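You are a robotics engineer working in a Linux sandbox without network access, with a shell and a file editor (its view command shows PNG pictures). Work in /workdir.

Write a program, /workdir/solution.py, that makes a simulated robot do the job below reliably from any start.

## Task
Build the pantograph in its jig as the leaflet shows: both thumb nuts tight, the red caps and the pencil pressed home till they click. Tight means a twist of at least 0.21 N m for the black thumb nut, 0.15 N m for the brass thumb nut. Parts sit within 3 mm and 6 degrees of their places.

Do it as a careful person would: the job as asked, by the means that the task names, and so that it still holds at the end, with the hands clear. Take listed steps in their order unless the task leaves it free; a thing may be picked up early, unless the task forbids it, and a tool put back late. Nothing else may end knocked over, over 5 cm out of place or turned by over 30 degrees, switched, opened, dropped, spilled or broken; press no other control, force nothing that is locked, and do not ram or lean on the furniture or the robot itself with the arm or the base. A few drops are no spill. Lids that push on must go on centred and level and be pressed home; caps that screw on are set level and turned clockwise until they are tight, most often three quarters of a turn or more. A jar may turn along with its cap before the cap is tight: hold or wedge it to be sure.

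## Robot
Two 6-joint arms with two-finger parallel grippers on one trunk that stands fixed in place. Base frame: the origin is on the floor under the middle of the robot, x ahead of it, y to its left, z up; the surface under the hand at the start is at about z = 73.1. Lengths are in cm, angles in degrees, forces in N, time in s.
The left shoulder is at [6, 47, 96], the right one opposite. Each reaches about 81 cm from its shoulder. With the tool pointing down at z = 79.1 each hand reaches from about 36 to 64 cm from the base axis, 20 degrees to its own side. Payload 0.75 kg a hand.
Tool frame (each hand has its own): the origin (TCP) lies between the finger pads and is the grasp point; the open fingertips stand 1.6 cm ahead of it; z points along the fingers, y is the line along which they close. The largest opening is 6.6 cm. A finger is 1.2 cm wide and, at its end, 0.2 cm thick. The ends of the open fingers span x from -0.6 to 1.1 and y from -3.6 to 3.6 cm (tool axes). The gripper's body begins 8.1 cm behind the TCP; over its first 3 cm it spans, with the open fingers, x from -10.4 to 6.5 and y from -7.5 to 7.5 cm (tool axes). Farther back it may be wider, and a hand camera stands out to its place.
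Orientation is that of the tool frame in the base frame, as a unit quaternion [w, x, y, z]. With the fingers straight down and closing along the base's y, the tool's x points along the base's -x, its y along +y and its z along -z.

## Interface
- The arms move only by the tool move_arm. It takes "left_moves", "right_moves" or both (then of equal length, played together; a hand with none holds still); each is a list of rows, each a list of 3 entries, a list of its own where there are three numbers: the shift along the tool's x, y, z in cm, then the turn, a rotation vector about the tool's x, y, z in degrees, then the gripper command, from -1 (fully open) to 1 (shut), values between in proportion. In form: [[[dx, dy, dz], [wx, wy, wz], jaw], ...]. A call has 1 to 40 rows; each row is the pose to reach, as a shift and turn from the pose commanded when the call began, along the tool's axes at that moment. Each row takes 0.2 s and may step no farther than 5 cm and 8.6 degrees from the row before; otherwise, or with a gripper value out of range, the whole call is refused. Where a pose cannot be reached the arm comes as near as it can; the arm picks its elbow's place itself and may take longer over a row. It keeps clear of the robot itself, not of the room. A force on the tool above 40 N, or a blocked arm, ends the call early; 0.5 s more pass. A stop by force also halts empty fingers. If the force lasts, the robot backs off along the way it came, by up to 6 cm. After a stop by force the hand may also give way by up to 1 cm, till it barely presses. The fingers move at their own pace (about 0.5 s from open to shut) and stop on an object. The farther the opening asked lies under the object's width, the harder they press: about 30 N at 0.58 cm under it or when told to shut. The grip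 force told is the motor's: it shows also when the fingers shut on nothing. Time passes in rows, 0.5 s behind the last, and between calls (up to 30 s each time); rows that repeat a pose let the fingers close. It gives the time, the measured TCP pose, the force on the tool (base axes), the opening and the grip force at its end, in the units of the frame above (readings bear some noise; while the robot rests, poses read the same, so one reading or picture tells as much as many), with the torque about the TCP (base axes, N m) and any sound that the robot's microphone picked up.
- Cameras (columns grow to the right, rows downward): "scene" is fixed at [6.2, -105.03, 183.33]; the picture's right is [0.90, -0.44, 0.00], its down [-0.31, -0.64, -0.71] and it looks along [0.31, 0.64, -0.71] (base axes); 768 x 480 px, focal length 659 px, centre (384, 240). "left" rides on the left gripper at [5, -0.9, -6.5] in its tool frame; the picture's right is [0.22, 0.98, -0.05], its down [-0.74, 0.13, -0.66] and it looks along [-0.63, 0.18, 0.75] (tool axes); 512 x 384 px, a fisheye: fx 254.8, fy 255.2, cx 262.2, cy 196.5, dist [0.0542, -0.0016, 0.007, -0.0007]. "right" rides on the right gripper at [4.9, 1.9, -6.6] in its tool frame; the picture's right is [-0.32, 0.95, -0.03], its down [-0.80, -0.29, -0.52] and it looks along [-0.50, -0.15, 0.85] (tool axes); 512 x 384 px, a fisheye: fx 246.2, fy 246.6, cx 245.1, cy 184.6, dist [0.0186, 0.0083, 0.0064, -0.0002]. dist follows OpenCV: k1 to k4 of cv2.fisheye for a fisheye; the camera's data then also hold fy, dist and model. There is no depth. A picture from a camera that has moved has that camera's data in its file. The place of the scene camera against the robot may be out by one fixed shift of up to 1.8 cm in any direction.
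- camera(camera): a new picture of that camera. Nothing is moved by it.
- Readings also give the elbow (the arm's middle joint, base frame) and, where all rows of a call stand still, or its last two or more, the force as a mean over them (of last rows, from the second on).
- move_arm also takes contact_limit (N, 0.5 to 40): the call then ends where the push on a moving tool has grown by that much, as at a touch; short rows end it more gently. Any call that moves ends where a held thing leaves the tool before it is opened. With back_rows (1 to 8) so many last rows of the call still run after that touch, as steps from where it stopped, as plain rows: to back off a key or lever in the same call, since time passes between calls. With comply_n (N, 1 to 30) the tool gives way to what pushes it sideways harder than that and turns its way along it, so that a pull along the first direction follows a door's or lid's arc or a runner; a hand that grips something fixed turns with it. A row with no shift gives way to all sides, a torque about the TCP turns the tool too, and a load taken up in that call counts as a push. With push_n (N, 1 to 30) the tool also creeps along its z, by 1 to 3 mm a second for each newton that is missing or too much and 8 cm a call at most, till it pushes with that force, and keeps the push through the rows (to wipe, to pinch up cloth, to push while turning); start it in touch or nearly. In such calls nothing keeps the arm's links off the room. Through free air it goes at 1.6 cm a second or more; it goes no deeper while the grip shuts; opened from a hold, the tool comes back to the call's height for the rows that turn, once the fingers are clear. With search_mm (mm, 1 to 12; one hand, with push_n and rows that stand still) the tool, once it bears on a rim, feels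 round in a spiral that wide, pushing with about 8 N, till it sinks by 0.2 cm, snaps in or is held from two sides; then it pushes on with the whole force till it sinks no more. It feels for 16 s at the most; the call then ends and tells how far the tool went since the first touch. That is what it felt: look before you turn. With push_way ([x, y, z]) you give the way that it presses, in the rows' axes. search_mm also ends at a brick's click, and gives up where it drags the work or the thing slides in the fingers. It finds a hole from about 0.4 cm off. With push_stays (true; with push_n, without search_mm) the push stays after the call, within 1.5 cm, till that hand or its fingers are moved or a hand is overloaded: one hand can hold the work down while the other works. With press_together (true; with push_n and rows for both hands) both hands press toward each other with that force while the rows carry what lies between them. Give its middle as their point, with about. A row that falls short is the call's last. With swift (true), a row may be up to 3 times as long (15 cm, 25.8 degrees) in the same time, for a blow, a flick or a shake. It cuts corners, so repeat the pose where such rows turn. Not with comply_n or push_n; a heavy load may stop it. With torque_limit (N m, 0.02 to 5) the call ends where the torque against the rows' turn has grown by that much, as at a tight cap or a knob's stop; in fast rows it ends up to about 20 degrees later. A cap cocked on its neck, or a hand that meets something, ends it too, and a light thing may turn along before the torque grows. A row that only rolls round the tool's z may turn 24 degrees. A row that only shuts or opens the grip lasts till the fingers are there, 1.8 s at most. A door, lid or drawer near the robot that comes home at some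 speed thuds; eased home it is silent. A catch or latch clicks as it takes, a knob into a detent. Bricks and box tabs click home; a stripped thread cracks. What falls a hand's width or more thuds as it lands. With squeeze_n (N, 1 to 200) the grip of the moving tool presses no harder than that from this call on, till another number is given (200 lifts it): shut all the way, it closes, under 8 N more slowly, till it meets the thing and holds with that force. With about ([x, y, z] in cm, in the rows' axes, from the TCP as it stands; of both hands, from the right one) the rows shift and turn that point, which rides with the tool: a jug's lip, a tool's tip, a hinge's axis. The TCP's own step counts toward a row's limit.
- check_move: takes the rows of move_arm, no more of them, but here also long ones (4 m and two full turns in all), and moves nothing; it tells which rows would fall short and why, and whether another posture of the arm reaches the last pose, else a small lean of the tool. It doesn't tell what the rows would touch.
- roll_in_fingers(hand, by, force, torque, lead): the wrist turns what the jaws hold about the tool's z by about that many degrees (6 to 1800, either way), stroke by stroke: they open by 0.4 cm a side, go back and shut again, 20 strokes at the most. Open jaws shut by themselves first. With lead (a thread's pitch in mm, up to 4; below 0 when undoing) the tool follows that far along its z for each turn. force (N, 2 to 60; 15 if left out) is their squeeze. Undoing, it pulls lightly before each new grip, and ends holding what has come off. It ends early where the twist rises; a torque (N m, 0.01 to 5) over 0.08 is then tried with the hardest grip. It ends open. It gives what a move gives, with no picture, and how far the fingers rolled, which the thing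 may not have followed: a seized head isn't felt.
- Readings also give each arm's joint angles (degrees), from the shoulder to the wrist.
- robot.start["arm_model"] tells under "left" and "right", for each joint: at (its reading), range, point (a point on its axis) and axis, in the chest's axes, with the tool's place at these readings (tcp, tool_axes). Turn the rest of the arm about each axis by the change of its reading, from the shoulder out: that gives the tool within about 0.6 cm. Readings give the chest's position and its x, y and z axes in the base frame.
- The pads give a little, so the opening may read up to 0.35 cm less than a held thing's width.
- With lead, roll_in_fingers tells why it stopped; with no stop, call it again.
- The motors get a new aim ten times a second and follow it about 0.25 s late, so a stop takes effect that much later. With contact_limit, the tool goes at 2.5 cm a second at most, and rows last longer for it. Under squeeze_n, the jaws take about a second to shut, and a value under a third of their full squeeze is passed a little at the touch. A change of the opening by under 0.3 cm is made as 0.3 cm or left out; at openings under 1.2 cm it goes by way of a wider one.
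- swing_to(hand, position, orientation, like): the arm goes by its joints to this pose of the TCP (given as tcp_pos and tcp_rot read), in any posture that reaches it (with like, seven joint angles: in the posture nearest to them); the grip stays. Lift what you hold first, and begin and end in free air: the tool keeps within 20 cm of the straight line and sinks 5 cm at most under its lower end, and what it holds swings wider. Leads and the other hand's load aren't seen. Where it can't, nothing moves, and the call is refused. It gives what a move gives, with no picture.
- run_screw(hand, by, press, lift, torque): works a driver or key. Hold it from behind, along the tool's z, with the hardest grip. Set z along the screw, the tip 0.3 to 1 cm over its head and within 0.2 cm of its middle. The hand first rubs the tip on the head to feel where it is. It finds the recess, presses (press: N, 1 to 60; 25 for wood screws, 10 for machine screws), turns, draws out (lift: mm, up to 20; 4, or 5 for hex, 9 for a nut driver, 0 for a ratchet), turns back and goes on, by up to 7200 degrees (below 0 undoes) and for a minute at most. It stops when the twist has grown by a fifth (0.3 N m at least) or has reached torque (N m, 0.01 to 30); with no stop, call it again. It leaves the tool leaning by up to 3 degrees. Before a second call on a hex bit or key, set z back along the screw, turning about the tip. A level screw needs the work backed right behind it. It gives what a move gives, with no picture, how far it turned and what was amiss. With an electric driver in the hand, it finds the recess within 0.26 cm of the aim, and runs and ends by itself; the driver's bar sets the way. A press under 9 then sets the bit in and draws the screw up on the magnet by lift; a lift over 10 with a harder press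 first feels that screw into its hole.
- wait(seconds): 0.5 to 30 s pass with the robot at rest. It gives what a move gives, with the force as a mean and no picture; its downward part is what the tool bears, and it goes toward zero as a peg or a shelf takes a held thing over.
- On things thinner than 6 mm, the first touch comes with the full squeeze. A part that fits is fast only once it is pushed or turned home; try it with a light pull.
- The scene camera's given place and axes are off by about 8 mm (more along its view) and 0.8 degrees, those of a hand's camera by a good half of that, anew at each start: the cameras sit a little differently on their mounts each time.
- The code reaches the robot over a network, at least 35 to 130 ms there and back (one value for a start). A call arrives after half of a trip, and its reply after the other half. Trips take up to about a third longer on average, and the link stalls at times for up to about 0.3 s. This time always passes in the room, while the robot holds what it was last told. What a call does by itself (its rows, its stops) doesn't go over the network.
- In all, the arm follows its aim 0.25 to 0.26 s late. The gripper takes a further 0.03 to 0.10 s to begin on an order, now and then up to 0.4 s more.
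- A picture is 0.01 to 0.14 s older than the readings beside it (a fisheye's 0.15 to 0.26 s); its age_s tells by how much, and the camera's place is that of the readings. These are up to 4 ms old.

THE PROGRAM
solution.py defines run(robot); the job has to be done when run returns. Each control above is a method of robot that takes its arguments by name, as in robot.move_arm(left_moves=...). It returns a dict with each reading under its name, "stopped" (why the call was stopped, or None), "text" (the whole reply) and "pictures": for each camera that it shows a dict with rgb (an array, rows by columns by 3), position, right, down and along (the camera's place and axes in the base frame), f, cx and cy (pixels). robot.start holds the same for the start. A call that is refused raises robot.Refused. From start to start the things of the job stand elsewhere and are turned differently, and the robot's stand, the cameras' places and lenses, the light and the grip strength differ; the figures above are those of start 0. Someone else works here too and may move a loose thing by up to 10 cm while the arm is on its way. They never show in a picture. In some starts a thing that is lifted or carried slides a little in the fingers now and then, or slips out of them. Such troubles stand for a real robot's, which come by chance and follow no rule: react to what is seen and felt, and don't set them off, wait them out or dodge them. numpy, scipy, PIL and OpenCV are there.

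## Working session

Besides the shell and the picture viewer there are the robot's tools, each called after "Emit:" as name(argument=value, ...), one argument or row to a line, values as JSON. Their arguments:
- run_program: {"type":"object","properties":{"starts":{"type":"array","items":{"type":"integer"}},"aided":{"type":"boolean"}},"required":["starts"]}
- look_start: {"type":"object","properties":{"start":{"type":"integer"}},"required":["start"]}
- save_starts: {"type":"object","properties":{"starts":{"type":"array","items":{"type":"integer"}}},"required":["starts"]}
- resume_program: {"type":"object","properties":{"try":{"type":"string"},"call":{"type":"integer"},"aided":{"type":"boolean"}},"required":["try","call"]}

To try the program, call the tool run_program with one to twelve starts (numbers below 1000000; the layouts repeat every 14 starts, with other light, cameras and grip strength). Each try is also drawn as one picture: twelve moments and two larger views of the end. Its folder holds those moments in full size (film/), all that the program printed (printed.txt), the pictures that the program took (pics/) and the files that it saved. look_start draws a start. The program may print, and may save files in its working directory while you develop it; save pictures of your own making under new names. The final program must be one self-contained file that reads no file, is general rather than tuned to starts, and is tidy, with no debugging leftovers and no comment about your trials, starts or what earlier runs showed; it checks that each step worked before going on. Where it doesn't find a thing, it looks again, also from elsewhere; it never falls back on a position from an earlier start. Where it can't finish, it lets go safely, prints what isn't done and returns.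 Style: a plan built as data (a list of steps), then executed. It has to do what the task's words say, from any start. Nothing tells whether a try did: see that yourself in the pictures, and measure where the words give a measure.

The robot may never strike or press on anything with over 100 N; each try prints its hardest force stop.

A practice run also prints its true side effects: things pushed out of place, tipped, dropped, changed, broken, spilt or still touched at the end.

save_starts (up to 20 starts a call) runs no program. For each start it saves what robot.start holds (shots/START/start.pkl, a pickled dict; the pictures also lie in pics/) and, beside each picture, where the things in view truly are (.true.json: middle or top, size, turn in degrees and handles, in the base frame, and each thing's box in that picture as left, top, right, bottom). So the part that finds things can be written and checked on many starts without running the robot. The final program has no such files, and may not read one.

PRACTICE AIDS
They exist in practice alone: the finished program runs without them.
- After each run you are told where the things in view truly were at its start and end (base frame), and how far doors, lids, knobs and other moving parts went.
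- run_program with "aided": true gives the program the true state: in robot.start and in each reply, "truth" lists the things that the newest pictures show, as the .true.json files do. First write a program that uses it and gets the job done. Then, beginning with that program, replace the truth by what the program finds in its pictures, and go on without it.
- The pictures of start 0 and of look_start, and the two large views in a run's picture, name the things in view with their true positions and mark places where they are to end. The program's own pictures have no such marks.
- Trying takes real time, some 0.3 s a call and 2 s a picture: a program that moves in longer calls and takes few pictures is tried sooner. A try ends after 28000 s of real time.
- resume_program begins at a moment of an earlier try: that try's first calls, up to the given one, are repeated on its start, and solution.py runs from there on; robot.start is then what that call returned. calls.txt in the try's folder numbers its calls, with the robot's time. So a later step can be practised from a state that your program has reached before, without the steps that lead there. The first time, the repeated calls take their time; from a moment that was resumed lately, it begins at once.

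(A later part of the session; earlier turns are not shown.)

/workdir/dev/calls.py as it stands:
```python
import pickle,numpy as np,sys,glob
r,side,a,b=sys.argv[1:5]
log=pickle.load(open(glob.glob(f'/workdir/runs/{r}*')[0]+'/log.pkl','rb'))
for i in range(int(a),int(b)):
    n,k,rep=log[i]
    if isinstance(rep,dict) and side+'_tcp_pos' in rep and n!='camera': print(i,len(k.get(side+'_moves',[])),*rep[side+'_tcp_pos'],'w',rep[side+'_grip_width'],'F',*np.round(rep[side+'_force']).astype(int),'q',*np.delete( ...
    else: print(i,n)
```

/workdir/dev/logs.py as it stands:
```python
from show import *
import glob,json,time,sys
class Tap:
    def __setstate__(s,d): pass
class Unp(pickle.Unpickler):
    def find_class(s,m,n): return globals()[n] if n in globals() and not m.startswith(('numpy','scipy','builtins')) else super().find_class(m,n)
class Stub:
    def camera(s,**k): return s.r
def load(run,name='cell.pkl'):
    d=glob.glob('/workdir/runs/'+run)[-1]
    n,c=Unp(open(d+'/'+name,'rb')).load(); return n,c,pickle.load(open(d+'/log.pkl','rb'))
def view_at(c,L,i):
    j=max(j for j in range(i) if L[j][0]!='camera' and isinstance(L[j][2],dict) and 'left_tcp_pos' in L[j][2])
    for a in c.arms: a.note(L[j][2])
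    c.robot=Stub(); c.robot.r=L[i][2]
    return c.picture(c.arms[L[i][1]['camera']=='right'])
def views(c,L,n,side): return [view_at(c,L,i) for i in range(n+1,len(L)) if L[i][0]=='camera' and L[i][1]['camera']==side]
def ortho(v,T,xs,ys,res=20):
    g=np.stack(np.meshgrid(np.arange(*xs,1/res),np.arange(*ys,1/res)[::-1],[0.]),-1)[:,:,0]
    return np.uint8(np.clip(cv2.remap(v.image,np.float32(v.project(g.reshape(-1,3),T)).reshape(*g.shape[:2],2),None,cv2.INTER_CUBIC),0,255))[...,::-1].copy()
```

Emit:
run_program(
  starts=[98,99,101,102,104,105,106,107,108,109,110,111],
)

```text
start 98: the program ran to its end; ended at 2319 s after 1096 calls; force stops 0; side effects: none; picture: runs/076_start98/film.png
truly, at the start (base frame, cm): anchor block middle [55.3, -42.8, 75.3], turned 87.0 degrees; tracer pin middle [47.1, -54.4, 75.6], turned -104.0 degrees; pivot pin middle [37.7, -37.4, 75.6], turned 173.0 degrees; pivot pin middle [39.0, -45.3, 75.6], turned -62.0 degrees; pivot pin middle [35.4, -49.3, 75.6], turned -35.0 degrees; anchor bar middle [60.8, 34.8, 74.9], turned -32.0 degrees; pencil bar middle [59.5, 30.5, 75.7], turned 147.0 degrees; short bar middle [51.1, 27.9, 74.9], turned 152.0 degrees; short bar middle [49.9, 23.8, 74.9], turned 147.0 degrees; black thumb nut middle [53.8, -49.4, 74.6], turned 120.0 degrees; brass thumb nut middle [47.5, -46.0, 74.6], turned 23.0 degrees; pivot cap middle [45.5, -39.5, 74.5], turned -75.0 degrees; pivot cap middle [43.8, -47.6, 74.5], turned -125.0 degrees; pivot cap middle [41.0, -54.3, 74.5], turned -140.0 degrees; green pencil middle [53.9, -56.1, 78.8], turned 166.0 degrees; parts board middle [46.6, -47.7, 75.8], turned -104.0 degrees
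truly, at the end (base frame, cm): anchor block middle [44.5, 7.1, 75.6], turned 92.0 degrees; tracer pin middle [45.4, -11.5, 75.9], turned -91.0 degrees; anchor bar middle [56.0, -1.6, 75.9], turned -37.0 degrees; pencil bar middle [56.8, -20.3, 77.3], turned -137.0 degrees; short bar middle [50.6, -6.5, 76.5], turned 43.0 degrees; short bar middle [51.1, -15.8, 75.9], turned -37.0 degrees; black thumb nut middle [44.5, 7.1, 77.0], turned 132.0 degrees; brass thumb nut middle [45.4, -11.5, 77.7], turned -152.0 degrees; pivot cap middle [67.5, -10.4, 77.6], turned -152.0 degrees; pivot cap middle [55.9, -1.6, 77.6], turned -157.0 degrees; pivot cap middle [56.9, -20.3, 77.6], turned -88.0 degrees; green pencil middle [46.2, -30.0, 78.7], turned -160.0 degrees; parts board middle [46.7, -47.7, 75.8], turned -104.0 degrees
   TROUBLE ['tracer', 'right'] the short bar does not go in
   TROUBLE ['tracer', 'right'] the short bar does not go in
   TROUBLE ['tracer', 'right'] the short bar does not go in
The pantograph is built.

start 99: the program ran to its end; ended at 2701 s after 1091 calls; force stops 0; side effects: none; picture: runs/076_start99/film.png
truly, at the start (base frame, cm): anchor block middle [46.1, -28.7, 74.2], turned 151.0 degrees; tracer pin middle [48.4, -41.8, 74.5], turned 29.0 degrees; pivot pin middle [34.2, -36.0, 74.6], turned 84.0 degrees; pivot pin middle [35.1, -41.1, 74.6], turned 103.0 degrees; pivot pin middle [37.5, -46.1, 74.6], turned -9.0 degrees; anchor bar middle [64.6, 43.0, 73.7], turned 163.0 degrees; pencil bar middle [63.4, 38.4, 74.5], turned 163.0 degrees; short bar middle [55.2, 36.4, 73.7], turned -10.0 degrees; short bar middle [53.9, 31.3, 73.7], turned 159.0 degrees; black thumb nut middle [50.0, -35.9, 73.5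], turned -115.0 degrees; brass thumb nut middle [45.3, -38.4, 73.5], turned -116.0 degrees; pivot cap middle [35.2, -32.9, 73.4], turned 64.0 degrees; pivot cap middle [40.7, -40.7, 73.4], turned 116.0 degrees; pivot cap middle [44.3, -45.0, 73.4], turned -172.0 degrees; green pencil middle [54.3, -38.2, 77.6], turned -149.0 degrees; parts board middle [43.3, -37.4, 74.7], turned -59.0 degrees
truly, at the end (base frame, cm): anchor block middle [46.4, 16.6, 74.5], turned -92.0 degrees; anchor bar middle [57.1, 7.0, 74.8], turned -42.0 degrees; pencil bar middle [56.4, -11.5, 76.2], turned -142.0 degrees; short bar middle [51.4, 2.5, 75.4], turned -142.0 degrees; short bar middle [51.1, -6.7, 74.8], turned 138.0 degrees; brass thumb nut middle [45.8, -1.9, 76.5], turned -131.0 degrees; pivot cap middle [67.7, -2.6, 76.5], turned -176.0 degrees; pivot cap middle [57.1, 6.9, 76.5], turned 50.0 degrees; pivot cap middle [56.4, -11.5, 76.5], turned -144.0 degrees; green pencil middle [54.3, -38.2, 77.6], turned -149.0 degrees; parts board middle [43.2, -37.4, 74.7], turned -59.0 degrees
   TROUBLE ['apex'] the red cap does not sit as it should
   TROUBLE ['anchor'] the black thumb nut does not sit as it should
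   TROUBLE ['anchor'] the black thumb nut is nowhere to be seen
   TROUBLE ['anchor'] the black thumb nut is nowhere to be seen
   TROUBLE ['anchor'] the black thumb nut is nowhere to be seen
   TROUBLE ['anchor'] the black thumb nut is nowhere to be seen
   TROUBLE ['anchor'] the black thumb nut is nowhere to be seen
   TROUBLE ['anchor'] the black thumb nut is nowhere to be seen
   TROUBLE ['anchor'] the black thumb nut is nowhere to be seen
Stopped: the black thumb nut is nowhere to be seen
Not done: black thumb nut at anchor, pencil at pencil

start 101: the program ran to its end; ended at 1856 s after 791 calls; force stops 0; side effects: none; picture: runs/076_start101/film.png
truly, at the start (base frame, cm): anchor block middle [53.5, -21.3, 74.4], turned 110.0 degrees; tracer pin middle [61.3, -33.5, 74.7], turned 145.0 degrees; pivot pin middle [43.3, -35.2, 74.7], turned 137.0 degrees; pivot pin middle [51.7, -37.6, 74.7], turned -95.0 degrees; pivot pin middle [55.9, -39.9, 74.7], turned -127.0 degrees; anchor bar middle [61.6, 46.6, 74.1], turned 6.0 degrees; pencil bar middle [62.1, 40.4, 74.8], turned 180.0 degrees; short bar middle [56.0, 36.5, 74.1], turned 4.0 degrees; short bar middle [57.2, 31.2, 74.1], turned -176.0 degrees; black thumb nut middle [59.7, -25.9, 73.7], turned 78.0 degrees; brass thumb nut middle [57.8, -31.6, 73.7], turned -150.0 degrees; pivot cap middle [49.8, -31.9, 73.6], turned -59.0 degrees; pivot cap middle [52.5, -33.9, 73.6], turned -84.0 degrees; pivot cap middle [56.6, -37.3, 73.6], turned -84.0 degrees; green pencil middle [65.1, -28.2, 77.6], turned -125.0 degrees; parts board middle [55.3, -31.7, 74.8], turned -35.0 degrees
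truly, at the end (base frame, cm): anchor block middle [44.5, 21.1, 74.7], turned 94.0 degrees; pivot pin middle [55.5, 13.5, 75.0], turned -158.0 degrees; pivot pin middle [66.6, 5.8, 75.0], turned -24.0 degrees; anchor bar middle [55.5, 13.4, 74.9], turned -35.0 degrees; pencil bar middle [57.2, -3.7, 76.2], turned -135.0 degrees; short bar middle [50.8, 8.7, 75.5], turned 46.0 degrees; short bar middle [51.6, 0.1, 74.9], turned 146.0 degrees; black thumb nut middle [44.5, 21.1, 76.0], turned 24.0 degrees; brass thumb nut middle [46.1, 3.9, 76.5], turned 67.0 degrees; pivot cap middle [66.6, 5.8, 76.5], turned 83.0 degrees; pivot cap middle [55.5, 13.5, 76.5], turned -9.0 degrees; pivot cap middle [57.1, -3.7, 76.5], turned -55.0 degrees; green pencil middle [47.7, -13.2, 77.5], turned -137.0 degrees; parts board middle [55.3, -31.7, 74.8], turned -35.0 degrees; parts board middle [63.4, 39.9, 73.1], turned -82.0 degrees
   TROUBLE ['tracer'] the brass thumb nut is not where it was
The pantograph is built.

start 102: the program ran to its end; ended at 1629 s after 700 calls; force stops 0; side effects: none; picture: runs/076_start102/film.png
truly, at the start (base frame, cm): anchor block middle [70.5, -39.8, 75.1], turned -89.0 degrees; tracer pin middle [60.6, -51.8, 75.4], turned 77.0 degrees; pivot pin middle [52.8, -38.1, 75.4], turned -18.0 degrees; pivot pin middle [51.5, -41.0, 75.4], turned -149.0 degrees; pivot pin middle [51.2, -45.8, 75.4], turned 131.0 degrees; anchor bar middle [52.6, 37.8, 74.8], turned 2.0 degrees; pencil bar middle [53.8, 33.3, 75.5], turned 178.0 degrees; short bar middle [47.8, 26.1, 74.8], turned 175.0 degrees; short bar middle [47.9, 21.5, 74.8], turned 6.0 degrees; black thumb nut middle [65.5, -49.3, 74.4], turned 107.0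 degrees; brass thumb nut middle [60.8, -43.9, 74.4], turned -83.0 degrees; pivot cap middle [58.2, -37.6, 74.4], turned 49.0 degrees; pivot cap middle [54.8, -44.0, 74.4], turned 138.0 degrees; pivot cap middle [54.9, -50.9, 74.4], turned 40.0 degrees; green pencil middle [66.9, -53.8, 78.4], turned 163.0 degrees; parts board middle [60.4, -45.4, 75.6], turned -107.0 degrees
truly, at the end (base frame, cm): anchor block middle [44.5, 8.9, 75.4], turned -85.0 degrees; anchor bar middle [55.9, 1.2, 75.7], turned -34.0 degrees; pencil bar middle [57.7, -16.4, 77.0], turned -134.0 degrees; short bar middle [51.1, -3.7, 76.3], turned 46.0 degrees; short bar middle [52.1, -12.6, 75.7], turned 146.0 degrees; black thumb nut middle [44.5, 8.9, 76.7], turned 109.0 degrees; brass thumb nut middle [46.4, -8.7, 77.4], turned 38.0 degrees; pivot cap middle [67.3, -6.4, 77.3], turned 1.0 degrees; pivot cap middle [55.9, 1.3, 77.3], turned 177.0 degrees; pivot cap middle [57.8, -16.4, 77.3], turned 76.0 degrees; green pencil middle [48.2, -26.4, 78.4], turned -155.0 degrees; parts board middle [60.4, -45.4, 75.6], turned -107.0 degrees; parts board middle [54.1, 30.2, 73.8], turned -82.0 degrees
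The pantograph is built.

start 104: the simulator could not run this start; take another

start 105: the program ran to its end; ended at 1920 s after 805 calls; force stops 0; side effects: none; picture: runs/076_start105/film.png
truly, at the start (base frame, cm): anchor block middle [65.0, -32.8, 75.0], turned -22.0 degrees; tracer pin middle [62.5, -47.2, 75.2], turned -77.0 degrees; pivot pin middle [47.6, -38.6, 75.3], turned 178.0 degrees; pivot pin middle [51.6, -46.3, 75.3], turned 76.0 degrees; pivot pin middle [53.3, -50.6, 75.3], turned -142.0 degrees; anchor bar middle [40.1, 34.7, 74.4], turned 177.0 degrees; pencil bar middle [40.2, 30.9, 75.2], turned 177.0 degrees; short bar middle [32.4, 25.5, 74.4], turned 0.0 degrees; short bar middle [32.9, 20.6, 74.4], turned -8.0 degrees; black thumb nut middle [68.0, -41.7, 74.2], turned 131.0 degrees; brass thumb nut middle [60.2, -40.9, 74.2], turned -113.0 degrees; pivot cap middle [53.1, -37.3, 74.2], turned 94.0 degrees; pivot cap middle [53.2, -41.9, 74.2], turned 13.0 degrees; pivot cap middle [56.1, -48.9, 74.2], turned 153.0 degrees; green pencil middle [69.1, -45.7, 78.3], turned -167.0 degrees; parts board middle [59.1, -41.6, 75.4], turned -77.0 degrees
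truly, at the end (base frame, cm): anchor block middle [43.2, 9.7, 75.3], turned 92.0 degrees; tracer pin middle [44.2, -8.2, 75.6], turned -1.0 degrees; anchor bar middle [54.3, 1.4, 75.5], turned -37.0 degrees; pencil bar middle [55.3, -16.5, 76.9], turned -137.0 degrees; short bar middle [49.2, -3.4, 76.1], turned -136.0 degrees; short bar middle [49.7, -12.3, 75.5], turned 144.0 degrees; black thumb nut middle [43.2, 9.7, 76.6], turned 112.0 degrees; brass thumb nut middle [44.2, -8.2, 77.2], turned 45.0 degrees; pivot cap middle [65.4, -6.9, 77.2], turned -142.0 degrees; pivot cap middle [54.3, 1.4, 77.2], turned 127.0 degrees; pivot cap middle [55.4, -16.5, 77.2], turned -173.0 degrees; green pencil middle [45.2, -26.0, 78.2], turned -150.0 degrees; parts board middle [40.4, 27.7, 73.5], turned -94.0 degrees; parts board middle [59.0, -41.7, 75.4], turned -77.0 degrees
   TROUBLE ['tracer', 'right'] the short bar is not where it was
   TROUBLE ['tracer', 'right'] the short bar is not where it was
The pantograph is built.

start 106: the program ran to its end; ended at 1856 s after 857 calls; force stops 0; side effects: none; picture: runs/076_start106/film.png
truly, at the start (base frame, cm): anchor block middle [67.6, -36.5, 74.8], turned -82.0 degrees; tracer pin middle [60.6, -45.4, 75.0], turned -106.0 degrees; pivot pin middle [53.0, -33.8, 75.1], turned -115.0 degrees; pivot pin middle [50.9, -39.1, 75.1], turned 3.0 degrees; pivot pin middle [52.5, -41.8, 75.1], turned -105.0 degrees; anchor bar middle [51.4, 40.8, 74.4], turned -175.0 degrees; pencil bar middle [52.5, 36.1, 75.1], turned -171.0 degrees; short bar middle [46.5, 29.6, 74.4], turned -3.0 degrees; short bar middle [47.5, 24.7, 74.4], turned -174.0 degrees; black thumb nut middle [67.0,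 -43.2, 74.1], turned -151.0 degrees; brass thumb nut middle [60.5, -39.8, 74.1], turned -21.0 degrees; pivot cap middle [58.0, -34.5, 74.0], turned 38.0 degrees; pivot cap middle [57.0, -37.3, 74.0], turned 61.0 degrees; pivot cap middle [55.9, -45.6, 74.0], turned 136.0 degrees; green pencil middle [66.6, -47.1, 77.9], turned 164.0 degrees; parts board middle [60.3, -39.3, 75.2], turned -106.0 degrees
truly, at the end (base frame, cm): anchor block middle [46.4, 13.9, 75.1], turned -91.0 degrees; tracer pin middle [46.0, -2.9, 75.3], turned -92.0 degrees; anchor bar middle [56.3, 5.3, 75.3], turned -41.0 degrees; pencil bar middle [55.8, -11.6, 76.6], turned -141.0 degrees; short bar middle [51.2, 1.2, 75.9], turned -142.0 degrees; short bar middle [51.0, -7.1, 75.3], turned -42.0 degrees; black thumb nut middle [46.4, 13.9, 76.3], turned 71.0 degrees; brass thumb nut middle [46.0, -2.9, 76.9], turned -18.0 degrees; pivot cap middle [66.0, -3.4, 76.9], turned 152.0 degrees; pivot cap middle [56.2, 5.3, 76.9], turned -171.0 degrees; pivot cap middle [55.8, -11.5, 76.9], turned -173.0 degrees; green pencil middle [45.6, -19.7, 77.8], turned -164.0 degrees; parts board middle [53.4, 33.8, 73.4], turned -81.0 degrees; parts board middle [60.3, -39.4, 75.2], turned -106.0 degrees
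   TROUBLE ['tracer', 'left'] the short bar is not where it was
   TROUBLE ['apex'] the red cap does not sit as it should
   TROUBLE ['pencil'] the pencil does not sit as it should
The pantograph is built.

start 107: the program ran to its end; ended at 1991 s after 830 calls; force stops 0; side effects: none; picture: runs/076_start107/film.png
truly, at the start (base frame, cm): anchor block middle [46.3, -32.0, 74.1], turned 160.0 degrees; tracer pin middle [36.3, -39.4, 74.4], turned -125.0 degrees; pivot pin middle [35.4, -23.0, 74.4], turned 37.0 degrees; pivot pin middle [31.0, -30.4, 74.4], turned -125.0 degrees; pivot pin middle [27.6, -33.5, 74.4], turned -100.0 degrees; anchor bar middle [49.7, 36.3, 74.0], turned 164.0 degrees; pencil bar middle [49.8, 30.6, 74.6], turned 163.0 degrees; short bar middle [41.2, 28.6, 74.0], turned -10.0 degrees; short bar middle [41.2, 23.9, 74.0], turned 161.0 degrees; black thumb nut middle [42.4, -38.1, 73.5], turned -73.0 degrees; brass thumb nut middle [40.2, -32.9, 73.5], turned -109.0 degrees; pivot cap middle [38.5, -26.0, 73.4], turned 167.0 degrees; pivot cap middle [34.3, -31.9, 73.4], turned -137.0 degrees; pivot cap middle [30.9, -36.6, 73.4], turned -78.0 degrees; green pencil middle [41.2, -42.9, 77.1], turned 145.0 degrees; parts board middle [38.0, -33.8, 74.5], turned -125.0 degrees
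truly, at the end (base frame, cm): anchor block middle [44.2, 8.6, 74.4], turned -86.0 degrees; anchor bar middle [54.4, 1.5, 74.6], turned -35.0 degrees; pencil bar middle [55.8, -14.4, 75.9], turned -135.0 degrees; short bar middle [50.0, -2.8, 75.2], turned -135.0 degrees; short bar middle [50.7, -10.9, 74.6], turned -35.0 degrees; black thumb nut middle [44.2, 8.6, 75.6], turned -26.0 degrees; brass thumb nut middle [45.6, -7.3, 76.2], turned -13.0 degrees; pivot cap middle [64.7, -5.6, 76.1], turned -85.0 degrees; pivot cap middle [54.4, 1.5, 76.1], turned -33.0 degrees; pivot cap middle [55.8, -14.5, 76.1], turned -67.0 degrees; green pencil middle [46.9, -23.1, 77.1], turned 179.0 degrees; parts board middle [38.0, -33.9, 74.5], turned -125.0 degrees; parts board middle [48.9, 29.4, 73.0], turned -103.0 degrees
   TROUBLE ['anchor'] the anchor block is not where it was
The pantograph is built.

start 108: the program ran to its end; ended at 1791 s after 821 calls; force stops 0; side effects: none; picture: runs/076_start108/film.png
truly, at the start (base frame, cm): anchor block middle [72.1, -30.3, 74.6], turned -92.0 degrees; tracer pin middle [69.1, -42.7, 74.9], turned 103.0 degrees; pivot pin middle [53.7, -33.5, 75.0], turned 35.0 degrees; pivot pin middle [55.8, -37.6, 75.0], turned -71.0 degrees; pivot pin middle [58.5, -44.2, 75.0], turned -104.0 degrees; anchor bar middle [53.8, 41.6, 74.2], turned 18.0 degrees; pencil bar middle [55.0, 36.5, 75.0], turned -163.0 degrees; short bar middle [49.7, 29.5, 74.2], turned 13.0 degrees; short bar middle [51.3, 24.8, 74.2], turned 19.0 degrees; black thumb nut middle [74.9, -36.0, 73.9], turned -179.0 degrees; brass thumb nut middle [66.8, -36.0, 73.9], turned 70.0 degrees; pivot cap middle [60.2, -34.3, 73.8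], turned 16.0 degrees; pivot cap middle [60.9, -39.7, 73.8], turned 72.0 degrees; pivot cap middle [64.4, -45.1, 73.8], turned -125.0 degrees; green pencil middle [75.7, -40.8, 78.1], turned -163.0 degrees; parts board middle [65.2, -37.2, 75.1], turned -73.0 degrees
truly, at the end (base frame, cm): anchor block middle [44.5, 12.3, 75.0], turned -86.0 degrees; anchor bar middle [56.3, 3.9, 75.2], turned -35.0 degrees; pencil bar middle [57.9, -14.6, 76.6], turned -135.0 degrees; short bar middle [51.2, -1.1, 75.9], turned -135.0 degrees; short bar middle [52.0, -10.3, 75.2], turned -35.0 degrees; black thumb nut middle [44.5, 12.3, 76.3], turned -137.0 degrees; brass thumb nut middle [46.1, -6.2, 77.0], turned 42.0 degrees; pivot cap middle [68.1, -4.3, 77.0], turned 114.0 degrees; pivot cap middle [56.3, 4.0, 77.0], turned -176.0 degrees; pivot cap middle [57.9, -14.5, 77.0], turned -111.0 degrees; green pencil middle [47.7, -24.7, 78.0], turned -150.0 degrees; parts board middle [56.4, 34.1, 73.2], turned -73.0 degrees
The pantograph is built.

start 109: the simulator could not run this start; take another

start 110: the simulator could not run this start; take another

start 111: the program ran to its end; ended at 1994 s after 887 calls; force stops 0; side effects: none; picture: runs/076_start111/film.png
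truly, at the start (base frame, cm): anchor block middle [63.1, -37.7, 74.9], turned -148.0 degrees; tracer pin middle [58.4, -48.5, 75.1], turned -92.0 degrees; pivot pin middle [48.9, -38.3, 75.2], turned 164.0 degrees; pivot pin middle [45.8, -41.1, 75.2], turned -68.0 degrees; pivot pin middle [46.9, -46.2, 75.2], turned 179.0 degrees; anchor bar middle [51.2, 38.3, 74.3], turned 178.0 degrees; pencil bar middle [50.7, 32.5, 75.0], turned 176.0 degrees; short bar middle [44.7, 28.6, 74.3], turned 171.0 degrees; short bar middle [45.0, 23.2, 74.3], turned -19.0 degrees; black thumb nut middle [65.2, -44.7, 74.1], turned 96.0 degrees; brass thumb nut middle [56.4, -42.1, 74.1], turned -13.0 degrees; pivot cap middle [51.6, -36.3, 74.1], turned 85.0 degrees; pivot cap middle [51.3, -39.8, 74.1], turned -7.0 degrees; pivot cap middle [51.0, -45.5, 74.1], turned 120.0 degrees; green pencil middle [65.1, -48.8, 78.2], turned 178.0 degrees; parts board middle [56.5, -42.3, 75.3], turned -92.0 degrees
truly, at the end (base frame, cm): anchor block middle [46.2, 12.8, 75.2], turned -96.0 degrees; anchor bar middle [56.3, 2.9, 75.4], turned -44.0 degrees; pencil bar middle [54.9, -14.9, 76.8], turned -144.0 degrees; short bar middle [50.6, -1.1, 76.0], turned 36.0 degrees; short bar middle [49.8, -10.1, 75.4], turned 136.0 degrees; black thumb nut middle [46.2, 12.8, 76.5], turned -150.0 degrees; brass thumb nut middle [44.9, -5.2, 77.1], turned 98.0 degrees; pivot cap middle [66.2, -6.8, 77.1], turned -135.0 degrees; pivot cap middle [56.3, 3.0, 77.1], turned 118.0 degrees; pivot cap middle [54.9, -14.9, 77.1], turned 132.0 degrees; green pencil middle [43.6, -23.1, 78.1], turned -147.0 degrees; parts board middle [51.4, 30.8, 73.4], turned -91.0 degrees; parts board middle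 [56.5, -42.2, 75.3], turned -92.0 degrees
The pantograph is built.
```

```bash
cd /workdir; grep -n "black thumb" -A14 runs/076_start99/trace.txt | head -40 | cut -c1-220; cat dev/sn.py | head -30
```

```text
205:744 black thumb nut ['anchor']
206-  picked right w 3.22/3.31 m 0.72 lean 54 [0.01 -0.16 0.69] [-0.02 -0.21 0.9]
207-  grip [0.18 0.12 -0.01 -0.38 1.82 -0.01] m 0.65 [57.9 68.8 40.9 -7.6 18.9 5.4] 0
208-  settled [-0.1 -0.03 0.7] [-0.1 5.1 -0.1] [14. 1. -3.]
209-  pecked [0.03 -0.02 -0.02] [-0.1 1.8 0.4] [17. 3. -2.]
210-  pecked [0.18 -0.21 -0.02] [-0.2 -0.3 0.5] [15. 5. -3.]
211-  tug [0.04 0.93 0.05]
212-  settled [-0.1 -0.04 0.73] [-0. 3.8 -0.3] [11. 1. -3.]
213-  pecked [0. -0.41 -0.01] [0. -0.2 0.1] [14. 6. -4.]
214-  pecked [0.09 -0.39 -0.] [0.3 -1.8 0.8] [13. 4. -2.]
215-  tug [0.05 0.95 0.18]
216-  settled [-0.14 -0.05 0.58] [-0. 1.4 0.4] [13. 3. -3.]
217-  pecked [-0.12 -0.26 -0.] [0.4 -2.4 1.1] [14. 5. -3.]
218-  pecked [-0.19 0.16 -0.01] [0.6 -3.5 1.6] [9. 3. -3.]
219-  tug [0.02 0.99 -0.07]
--
226:  TROUBLE ['anchor'] the black thumb nut does not sit as it should
227-  seated False 0.18 281 [0. 0. 0.1 0. 0. 0.]
228:  TROUBLE ['anchor'] the black thumb nut is nowhere to be seen
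229-  seated False 0.12 326 [0. 0. 0.1 0. 0. 0.]
230:  TROUBLE ['anchor'] the black thumb nut is nowhere to be seen
231-  seated False 0.15 297 [0. 0. 0.1 0. 0. 0.]
232:  TROUBLE ['anchor'] the black thumb nut is nowhere to be seen
233-  seated False 0.12 333 [0. 0. 0.1 0. 0. 0.]
234:  TROUBLE ['anchor'] the black thumb nut is nowhere to be seen
235-  seated False 0.15 322 [0. 0. 0.1 0. 0. 0.]
236:  TROUBLE ['anchor'] the black thumb nut is nowhere to be seen
237-  seated False 0.18 327 [0. 0. 0.1 0. 0. 0.]
238:  TROUBLE ['anchor'] the black thumb nut is nowhere to be seen
239-  seated False 0.16 332 [0. 0. 0.1 0. 0. 0.]
240:  TROUBLE ['anchor'] the black thumb nut is nowhere to be seen
241:Stopped: the black thumb nut is nowhere to be seen
242:Not done: black thumb nut at anchor, pencil at pencil
243-cpu 239 calls 1091
"""sn.py run [name] : list snaps; sn.py run i j k .. : draw them"""
from logs import *
def mkview(t):
    im,free,T,f,cn,b,w=t; v=View(dict(f=f[0],fy=f[1],cx=cn[0],cy=cn[1],dist=b[:-1][::-1],rgb=im),T); v.image=np.float32(im); v.free=free; v.balance(w); return v
def snaps(run): return pickle.load(open(glob.glob('/workdir/runs/'+run+'*')[0]+'/snaps.pkl','rb'))
if __name__=='__main__':
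    S=snaps(sys.argv[1]); a=sys.argv[2:]
    if not a or not a[0].isdigit():
        print(' | '.join('%d n%d %s %s %.2f'%(i,s['n'],s['tag'],'' if a else s['name'],s['match']) for i,s in enumerate(S) if not a or a[0]==s['name']))
    else:
        import os
        k=int(os.environ.get('K',3)); W=int(os.environ.get('W',400)); ims=[]
        for i in map(int,a):
            s=S[i]; so=make_parts(s['scale'])[s['name']]
            for t in s['views'][-int(os.environ.get('N',2)):]:
                v=mkview(t); im=canvas(v,float(os.environ.get('G',.8)),k)
                if not os.environ.get('RAW'): draw(im,v,so,s['T'],k=k)
                ims.append(crop(im,v.project(np.array(eval(os.environ['AT']),float) if 'AT' in os.environ else so.middle,s['T'])*k,W))
        montage(ims,int(os.environ.get('C',4)),'/workdir/tmp/m.png')
```

View /workdir/runs/076_start99/film.png

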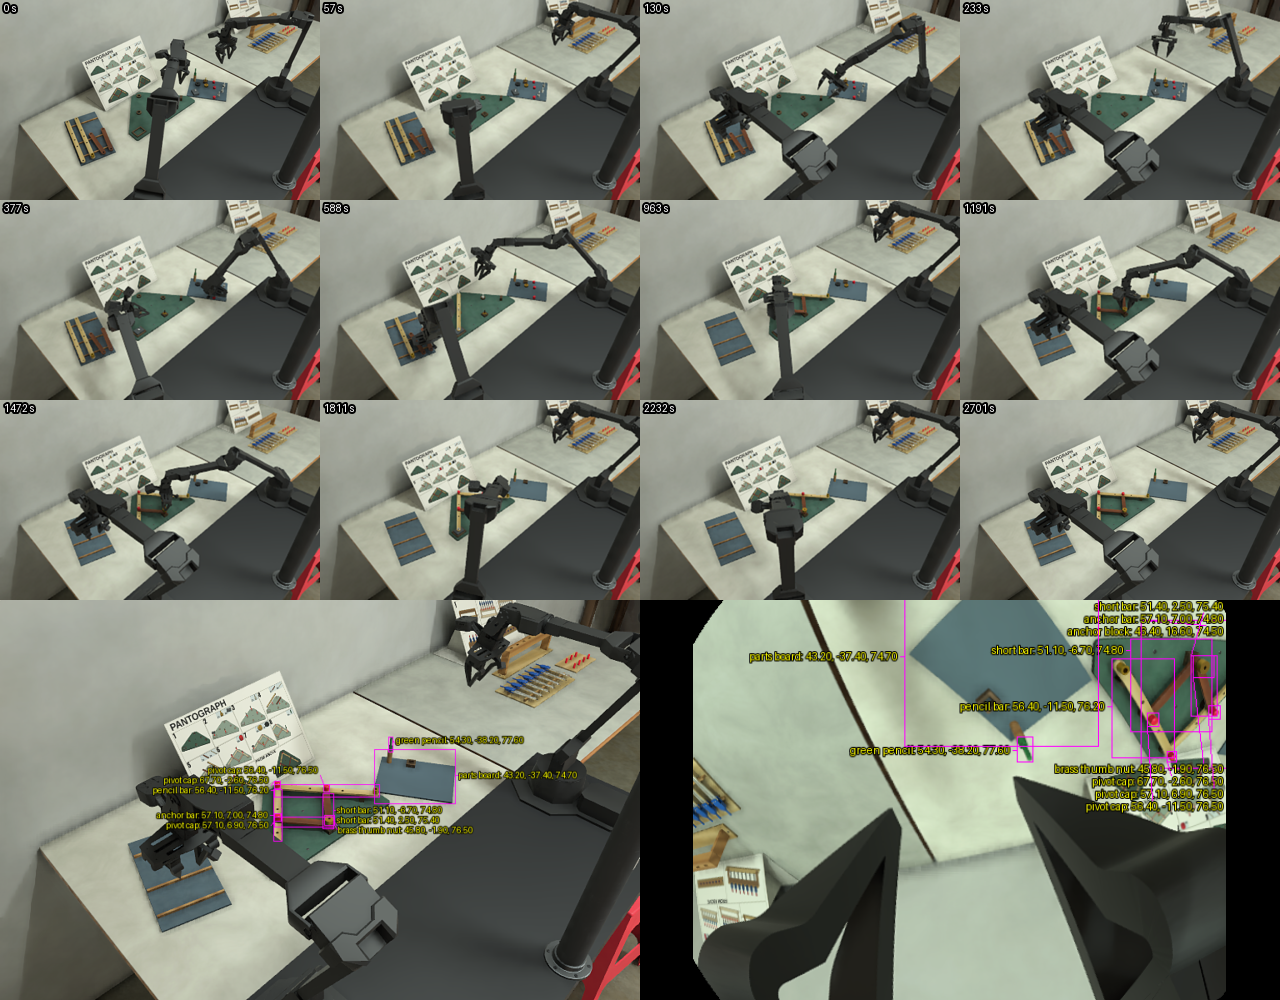

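```bash
cd /workdir && sed -n 219,226p runs/076_start99/trace.txt; cd dev; python3 sn.py 076_start99 "black thumb nut" | cut -c1-1500; cat pics.py; cat ../tmp/calls.py; grep -c . ../runs/076_start99/calls.txt; grep camera ../runs/076_start99/calls.txt | awk -F'[ :]' '$1>744 && $1<860' | cut -c1-60 | tr '\n' ';'
```

```text
  tug [0.02 0.99 -0.07]
  unsettled [[0.01 -0.23 -0.71] [0.01 -0.23 -0.71]] [57. 67. 50. -14. 5. 11.]
  settled [-0.37 -0.08 -0.01] [-0.1 -0.5 0.9] [14. 5. -6.]
  pecked [-0.32 0.09 0.02] [0.2 -2.1 1.3] [9. 4. -4.]
  pecked [-0.45 0.34 -0.05] [1.1 -3.3 1.5] [10. 3. -3.]
  [791] move_arm: None ['heard: thud, thud']
  seated False 0.15 258 [0. 0. 0.1 0. 0. 0.]
  TROUBLE ['anchor'] the black thumb nut does not sit as it should
72 n746 grasp  0.72 | 73 n756 in_hand  0.67 | 74 n756 in_hand  0.68 | 75 n793 inspect NO  0.11 | 76 n795 inspect NO  0.15 | 77 n801 inspect NO  0.18 | 78 n844 inspect NO  0.12 | 79 n886 inspect NO  0.15 | 80 n928 inspect NO  0.12 | 81 n970 inspect NO  0.15 | 82 n1012 inspect NO  0.18 | 83 n1054 inspect NO  0.16
import pickle,numpy as np,cv2,sys,glob
L=pickle.load(open(glob.glob('/workdir/runs/'+sys.argv[1])[0]+'/log.pkl','rb')); ims=[]
for i in map(int,sys.argv[2:]):
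    n,k,r=L[i]; im=np.array(r['pictures'][k['camera']]['rgb']).copy(); cv2.putText(im,'%d %s'%(i,k['camera']),(5,20),0,.6,(255,0,0),2); ims.append(im)
ims+=[ims[0]*0]*(len(ims)%2)
cv2.imwrite('/workdir/tmp/a.png',np.vstack([np.hstack(ims[i:i+2]) for i in range(0,len(ims),2)])[...,::-1])
import pickle,sys,numpy as np
np.set_printoptions(precision=1,suppress=True,linewidth=220)
log=pickle.load(open('/workdir/runs/%s/log.pkl'%sys.argv[1],'rb'))
a,b=int(sys.argv[2]),int(sys.argv[3])
for i in range(a,min(b+1,len(log))):
    n,k,r=log[i]
    if isinstance(r,str): print(i,n,'REFUSED',r); continue
    side='left' if 'left_moves' in k or k.get('hand')=='left' or k.get('camera')=='left' else 'right'
    if n=='camera': print(i,'camera',k['camera']); continue
    rows=len(k.get(side+'_moves',[]))
    print(i,n[:5],side[0],rows,np.array(r[side+'_tcp_pos']),np.array(r[side+'_joint angles'])[[0,1,3,4,5,6]].round(),'w%.2f'%r[side+'_grip_width'],np.array(r[side+'_force']).round(),r['stopped'] or '',[l for l in r['text'].split('\n') if l.startswith('heard')] or '')
1091
746 1672.5 s camera;755 1698.1 s camera;756 1698.5 s camera;792 1755.7 s camera;793 1756.0 s camera;795 1762.9 s camera;797 1766.1 s camera;799 1773.2 s camera;801 1776.5 s camera;804 1788.4 s camera;806 1794.7 s camera;808 1801.0 s camera;810 1805.8 s camera;812 1811.8 s camera;814 1819.0 s camera;816 1825.8 s camera;818 1835.3 s camera;822 1845.5 s camera;824 1851.3 s camera;826 1856.6 s camera;828 1866.0 s camera;832 1882.0 s camera;834 1888.4 s camera;836 1896.6 s camera;838 1904.8 s camera;840 1909.8 s camera;842 1916.2 s camera;844 1922.5 s camera;846 1926.6 s camera;848 1932.8 s camera;850 1940.2 s camera;852 1945.3 s camera;854 1950.4 s camera;856 1956.7 s camera;858 1961.6 s camera;
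```

```bash
cd /workdir && python3 tmp/calls.py 076_start99 750 793; cd dev; python3 sn.py 076_start99 74; python3 pics.py 076_start99 755 756 792 793 804 812
```

```text
750 move_ r 4 [ 50.  -34.3  75.6] [ 34.  60.  69. -45.  89. 135.] w3.22 [-5. -4. -1.]  
751 move_ r 40 [47.9 11.4 90.6] [56. 55. 41. -9. 39. 16.] w3.22 [ -8. -14.   0.]  
752 move_ r 13 [45.  16.5 79.4] [59. 69. 41. -8. 16.  6.] w3.22 [ -8. -16.   5.]  
753 swing l 0 [ 33.2  47.2 106.2] [ -2. -26. 116.   2.  76.   0.] w4.00 [ 0. -0.  2.]  
754 move_ l 25 [47.6 23.6 82.6] [  8.  40. 101.  75.  65. -43.] w4.00 [-8.  3.  3.]  
755 camera right
756 camera left
757 move_ r 3 [45.  16.4 78.9] [59. 69. 42. -8. 14.  6.] w3.22 [ 4.  9. -4.]  
758 move_ r 1 [45.1 16.4 79.2] [59. 69. 42. -8. 15.  5.] w3.22 [-5. -8. -1.]  
759 move_ r 1 [45.1 16.5 79.3] [59. 69. 42. -8. 14.  6.] w3.22 [ 6. 12. -3.]  
760 move_ r 9 [45.1 16.5 78.5] [ 59.  69.  45. -10.   8.   7.] w3.22 [ 6. 16. -2.]  
761 move_ r 6 [45.2 16.5 78.5] [ 59.  69.  47. -14.   4.  11.] w3.22 [ 4. 15. -3.]  
762 move_ r 3 [44.4 17.  78.5] [ 59.  69.  46. -18.   4.  15.] w3.22 [ 1. 10. -5.]  
763 move_ r 3 [45.2 16.7 80.3] [ 59.  68.  41. -10.  15.   7.] w3.22 [ -6. -12.   2.]  
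764 move_ r 4 [45.  16.4 79. ] [ 59.  68.  44. -11.  11.   9.] w3.22 [ 7. 14. -4.]  
765 move_ r 1 [45.1 16.4 79.2] [ 59.  68.  44. -10.  12.   8.] w3.22 [-4. -6. -2.]  
766 move_ r 1 [45.1 16.5 79.3] [ 59.  68.  44. -10.  12.   8.] w3.22 [ 5. 10. -3.]  
767 move_ r 9 [45.3 16.2 78.5] [ 58.  68.  47. -15.   4.  12.] w3.22 [ 3. 15. -4.]  
768 move_ r 7 [45.3 16.2 78.5] [ 58.  68.  49. -11.   1.   8.] w3.22 [ 4. 13. -2.]  
769 move_ r 3 [44.5 16.8 78.7] [ 59.  68.  48. -11.   2.   8.] w3.22 [ 1. -4. -2.]  
770 move_ r 3 [45.  16.7 80.3] [59. 67. 44. -8. 11.  6.] w3.22 [ -6. -13.   1.]  
771 move_ r 4 [45.1 16.3 79.1] [ 59.  68.  47. -13.   6.  10.] w3.22 [ 4. 12. -4.]  
772 move_ r 1 [45.  16.3 79.2] [ 59.  68.  47. -12.   7.  10.] w3.22 [-2. -8. -1.]  
773 move_ r 1 [45.  16.5 79.5] [ 59.  68.  46. -12.   8.   9.] w3.22 [-2. -5. -1.]  
774 move_ r 1 [45.  16.3 79.1] [ 59.  68.  47. -10.   7.   8.] w3.22 [ 4. 13. -3.]  
775 move_ r 8 [45.1 16.1 78.5] [ 58.  68.  50. -12.  -1.   9.] w3.22 [ 4. 15. -3.]  
776 move_ r 7 [44.7 16.2 78.5] [ 58.  68.  52. -10.  -3.   7.] w3.22 [ 2.  9. -3.]  
777 move_ r 3 [43.9 16.8 78.4] [ 59.  68.  51. -11.  -1.   8.] w3.22 [-2. -7. -1.]  
778 move_ r 4 [45.1 16.7 80.5] [ 59.  67.  46. -12.   9.  10.] w3.22 [-4. -9.  1.]  
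779 move_ r 5 [45.  16.  78.5] [ 58.  68.  49. -18.   3.  14.] w3.22 [ 1. 13. -6.]  
780 move_ r 4 [44.8 16.6 80. ] [ 59.  67.  46. -13.   8.  10.] w3.22 [ -4. -10.   1.]  
781 move_ r 4 [44.6 16.1 78.5] [ 59.  67.  49. -15.   4.  12.] w3.22 [ 2. 14. -5.]  
782 move_ r 3 [44.6 16.7 79.9] [ 59.  67.  47. -12.   7.  10.] w3.22 [ -4. -10.   1.]  
783 move_ r 4 [44.6 16.3 78.8] [ 59.  67.  49. -13.   4.  10.] w3.22 [ 4. 13. -5.]  
784 move_ r 2 [44.8 16.5 79.7] [ 59.  67.  47. -16.   7.  13.] w3.22 [-2. -9.  1.]  
785 move_ r 2 [44.7 16.1 78.5] [ 59.  67.  50. -16.   3.  13.] w3.22 [ 3. 15. -5.]  
786 move_ r 2 [44.8 16.6 80. ] [ 59.  67.  47. -14.   7.  12.] w3.22 [-2. -9.  2.]  
787 move_ r 4 [44.8 16.1 78.5] [ 59.  67.  50. -14.   2.  12.] w3.22 [ 3. 15. -6.]  
788 move_ r 4 [44.6 16.1 78.5] [ 58.  67.  51. -14.  -1.  11.] w3.22 [ 1. 10. -4.]  
789 move_ r 6 [44.4 16.1 78.5] [ 58.  67.  53. -11.  -3.   9.] w3.22 [ 2. 10. -3.]  
790 move_ r 2 [44.4 16.1 78.5] [ 58.  67.  53. -12.  -3.  10.] w4.51 [ 2.  8. -3.]  
791 move_ r 7 [44.3 15.8 81.3] [ 58.  67.  60.  -2. -28.  -1.] w4.51 [ 6.  8. -2.]  ['heard: thud, thud']
792 camera left
793 camera right
```

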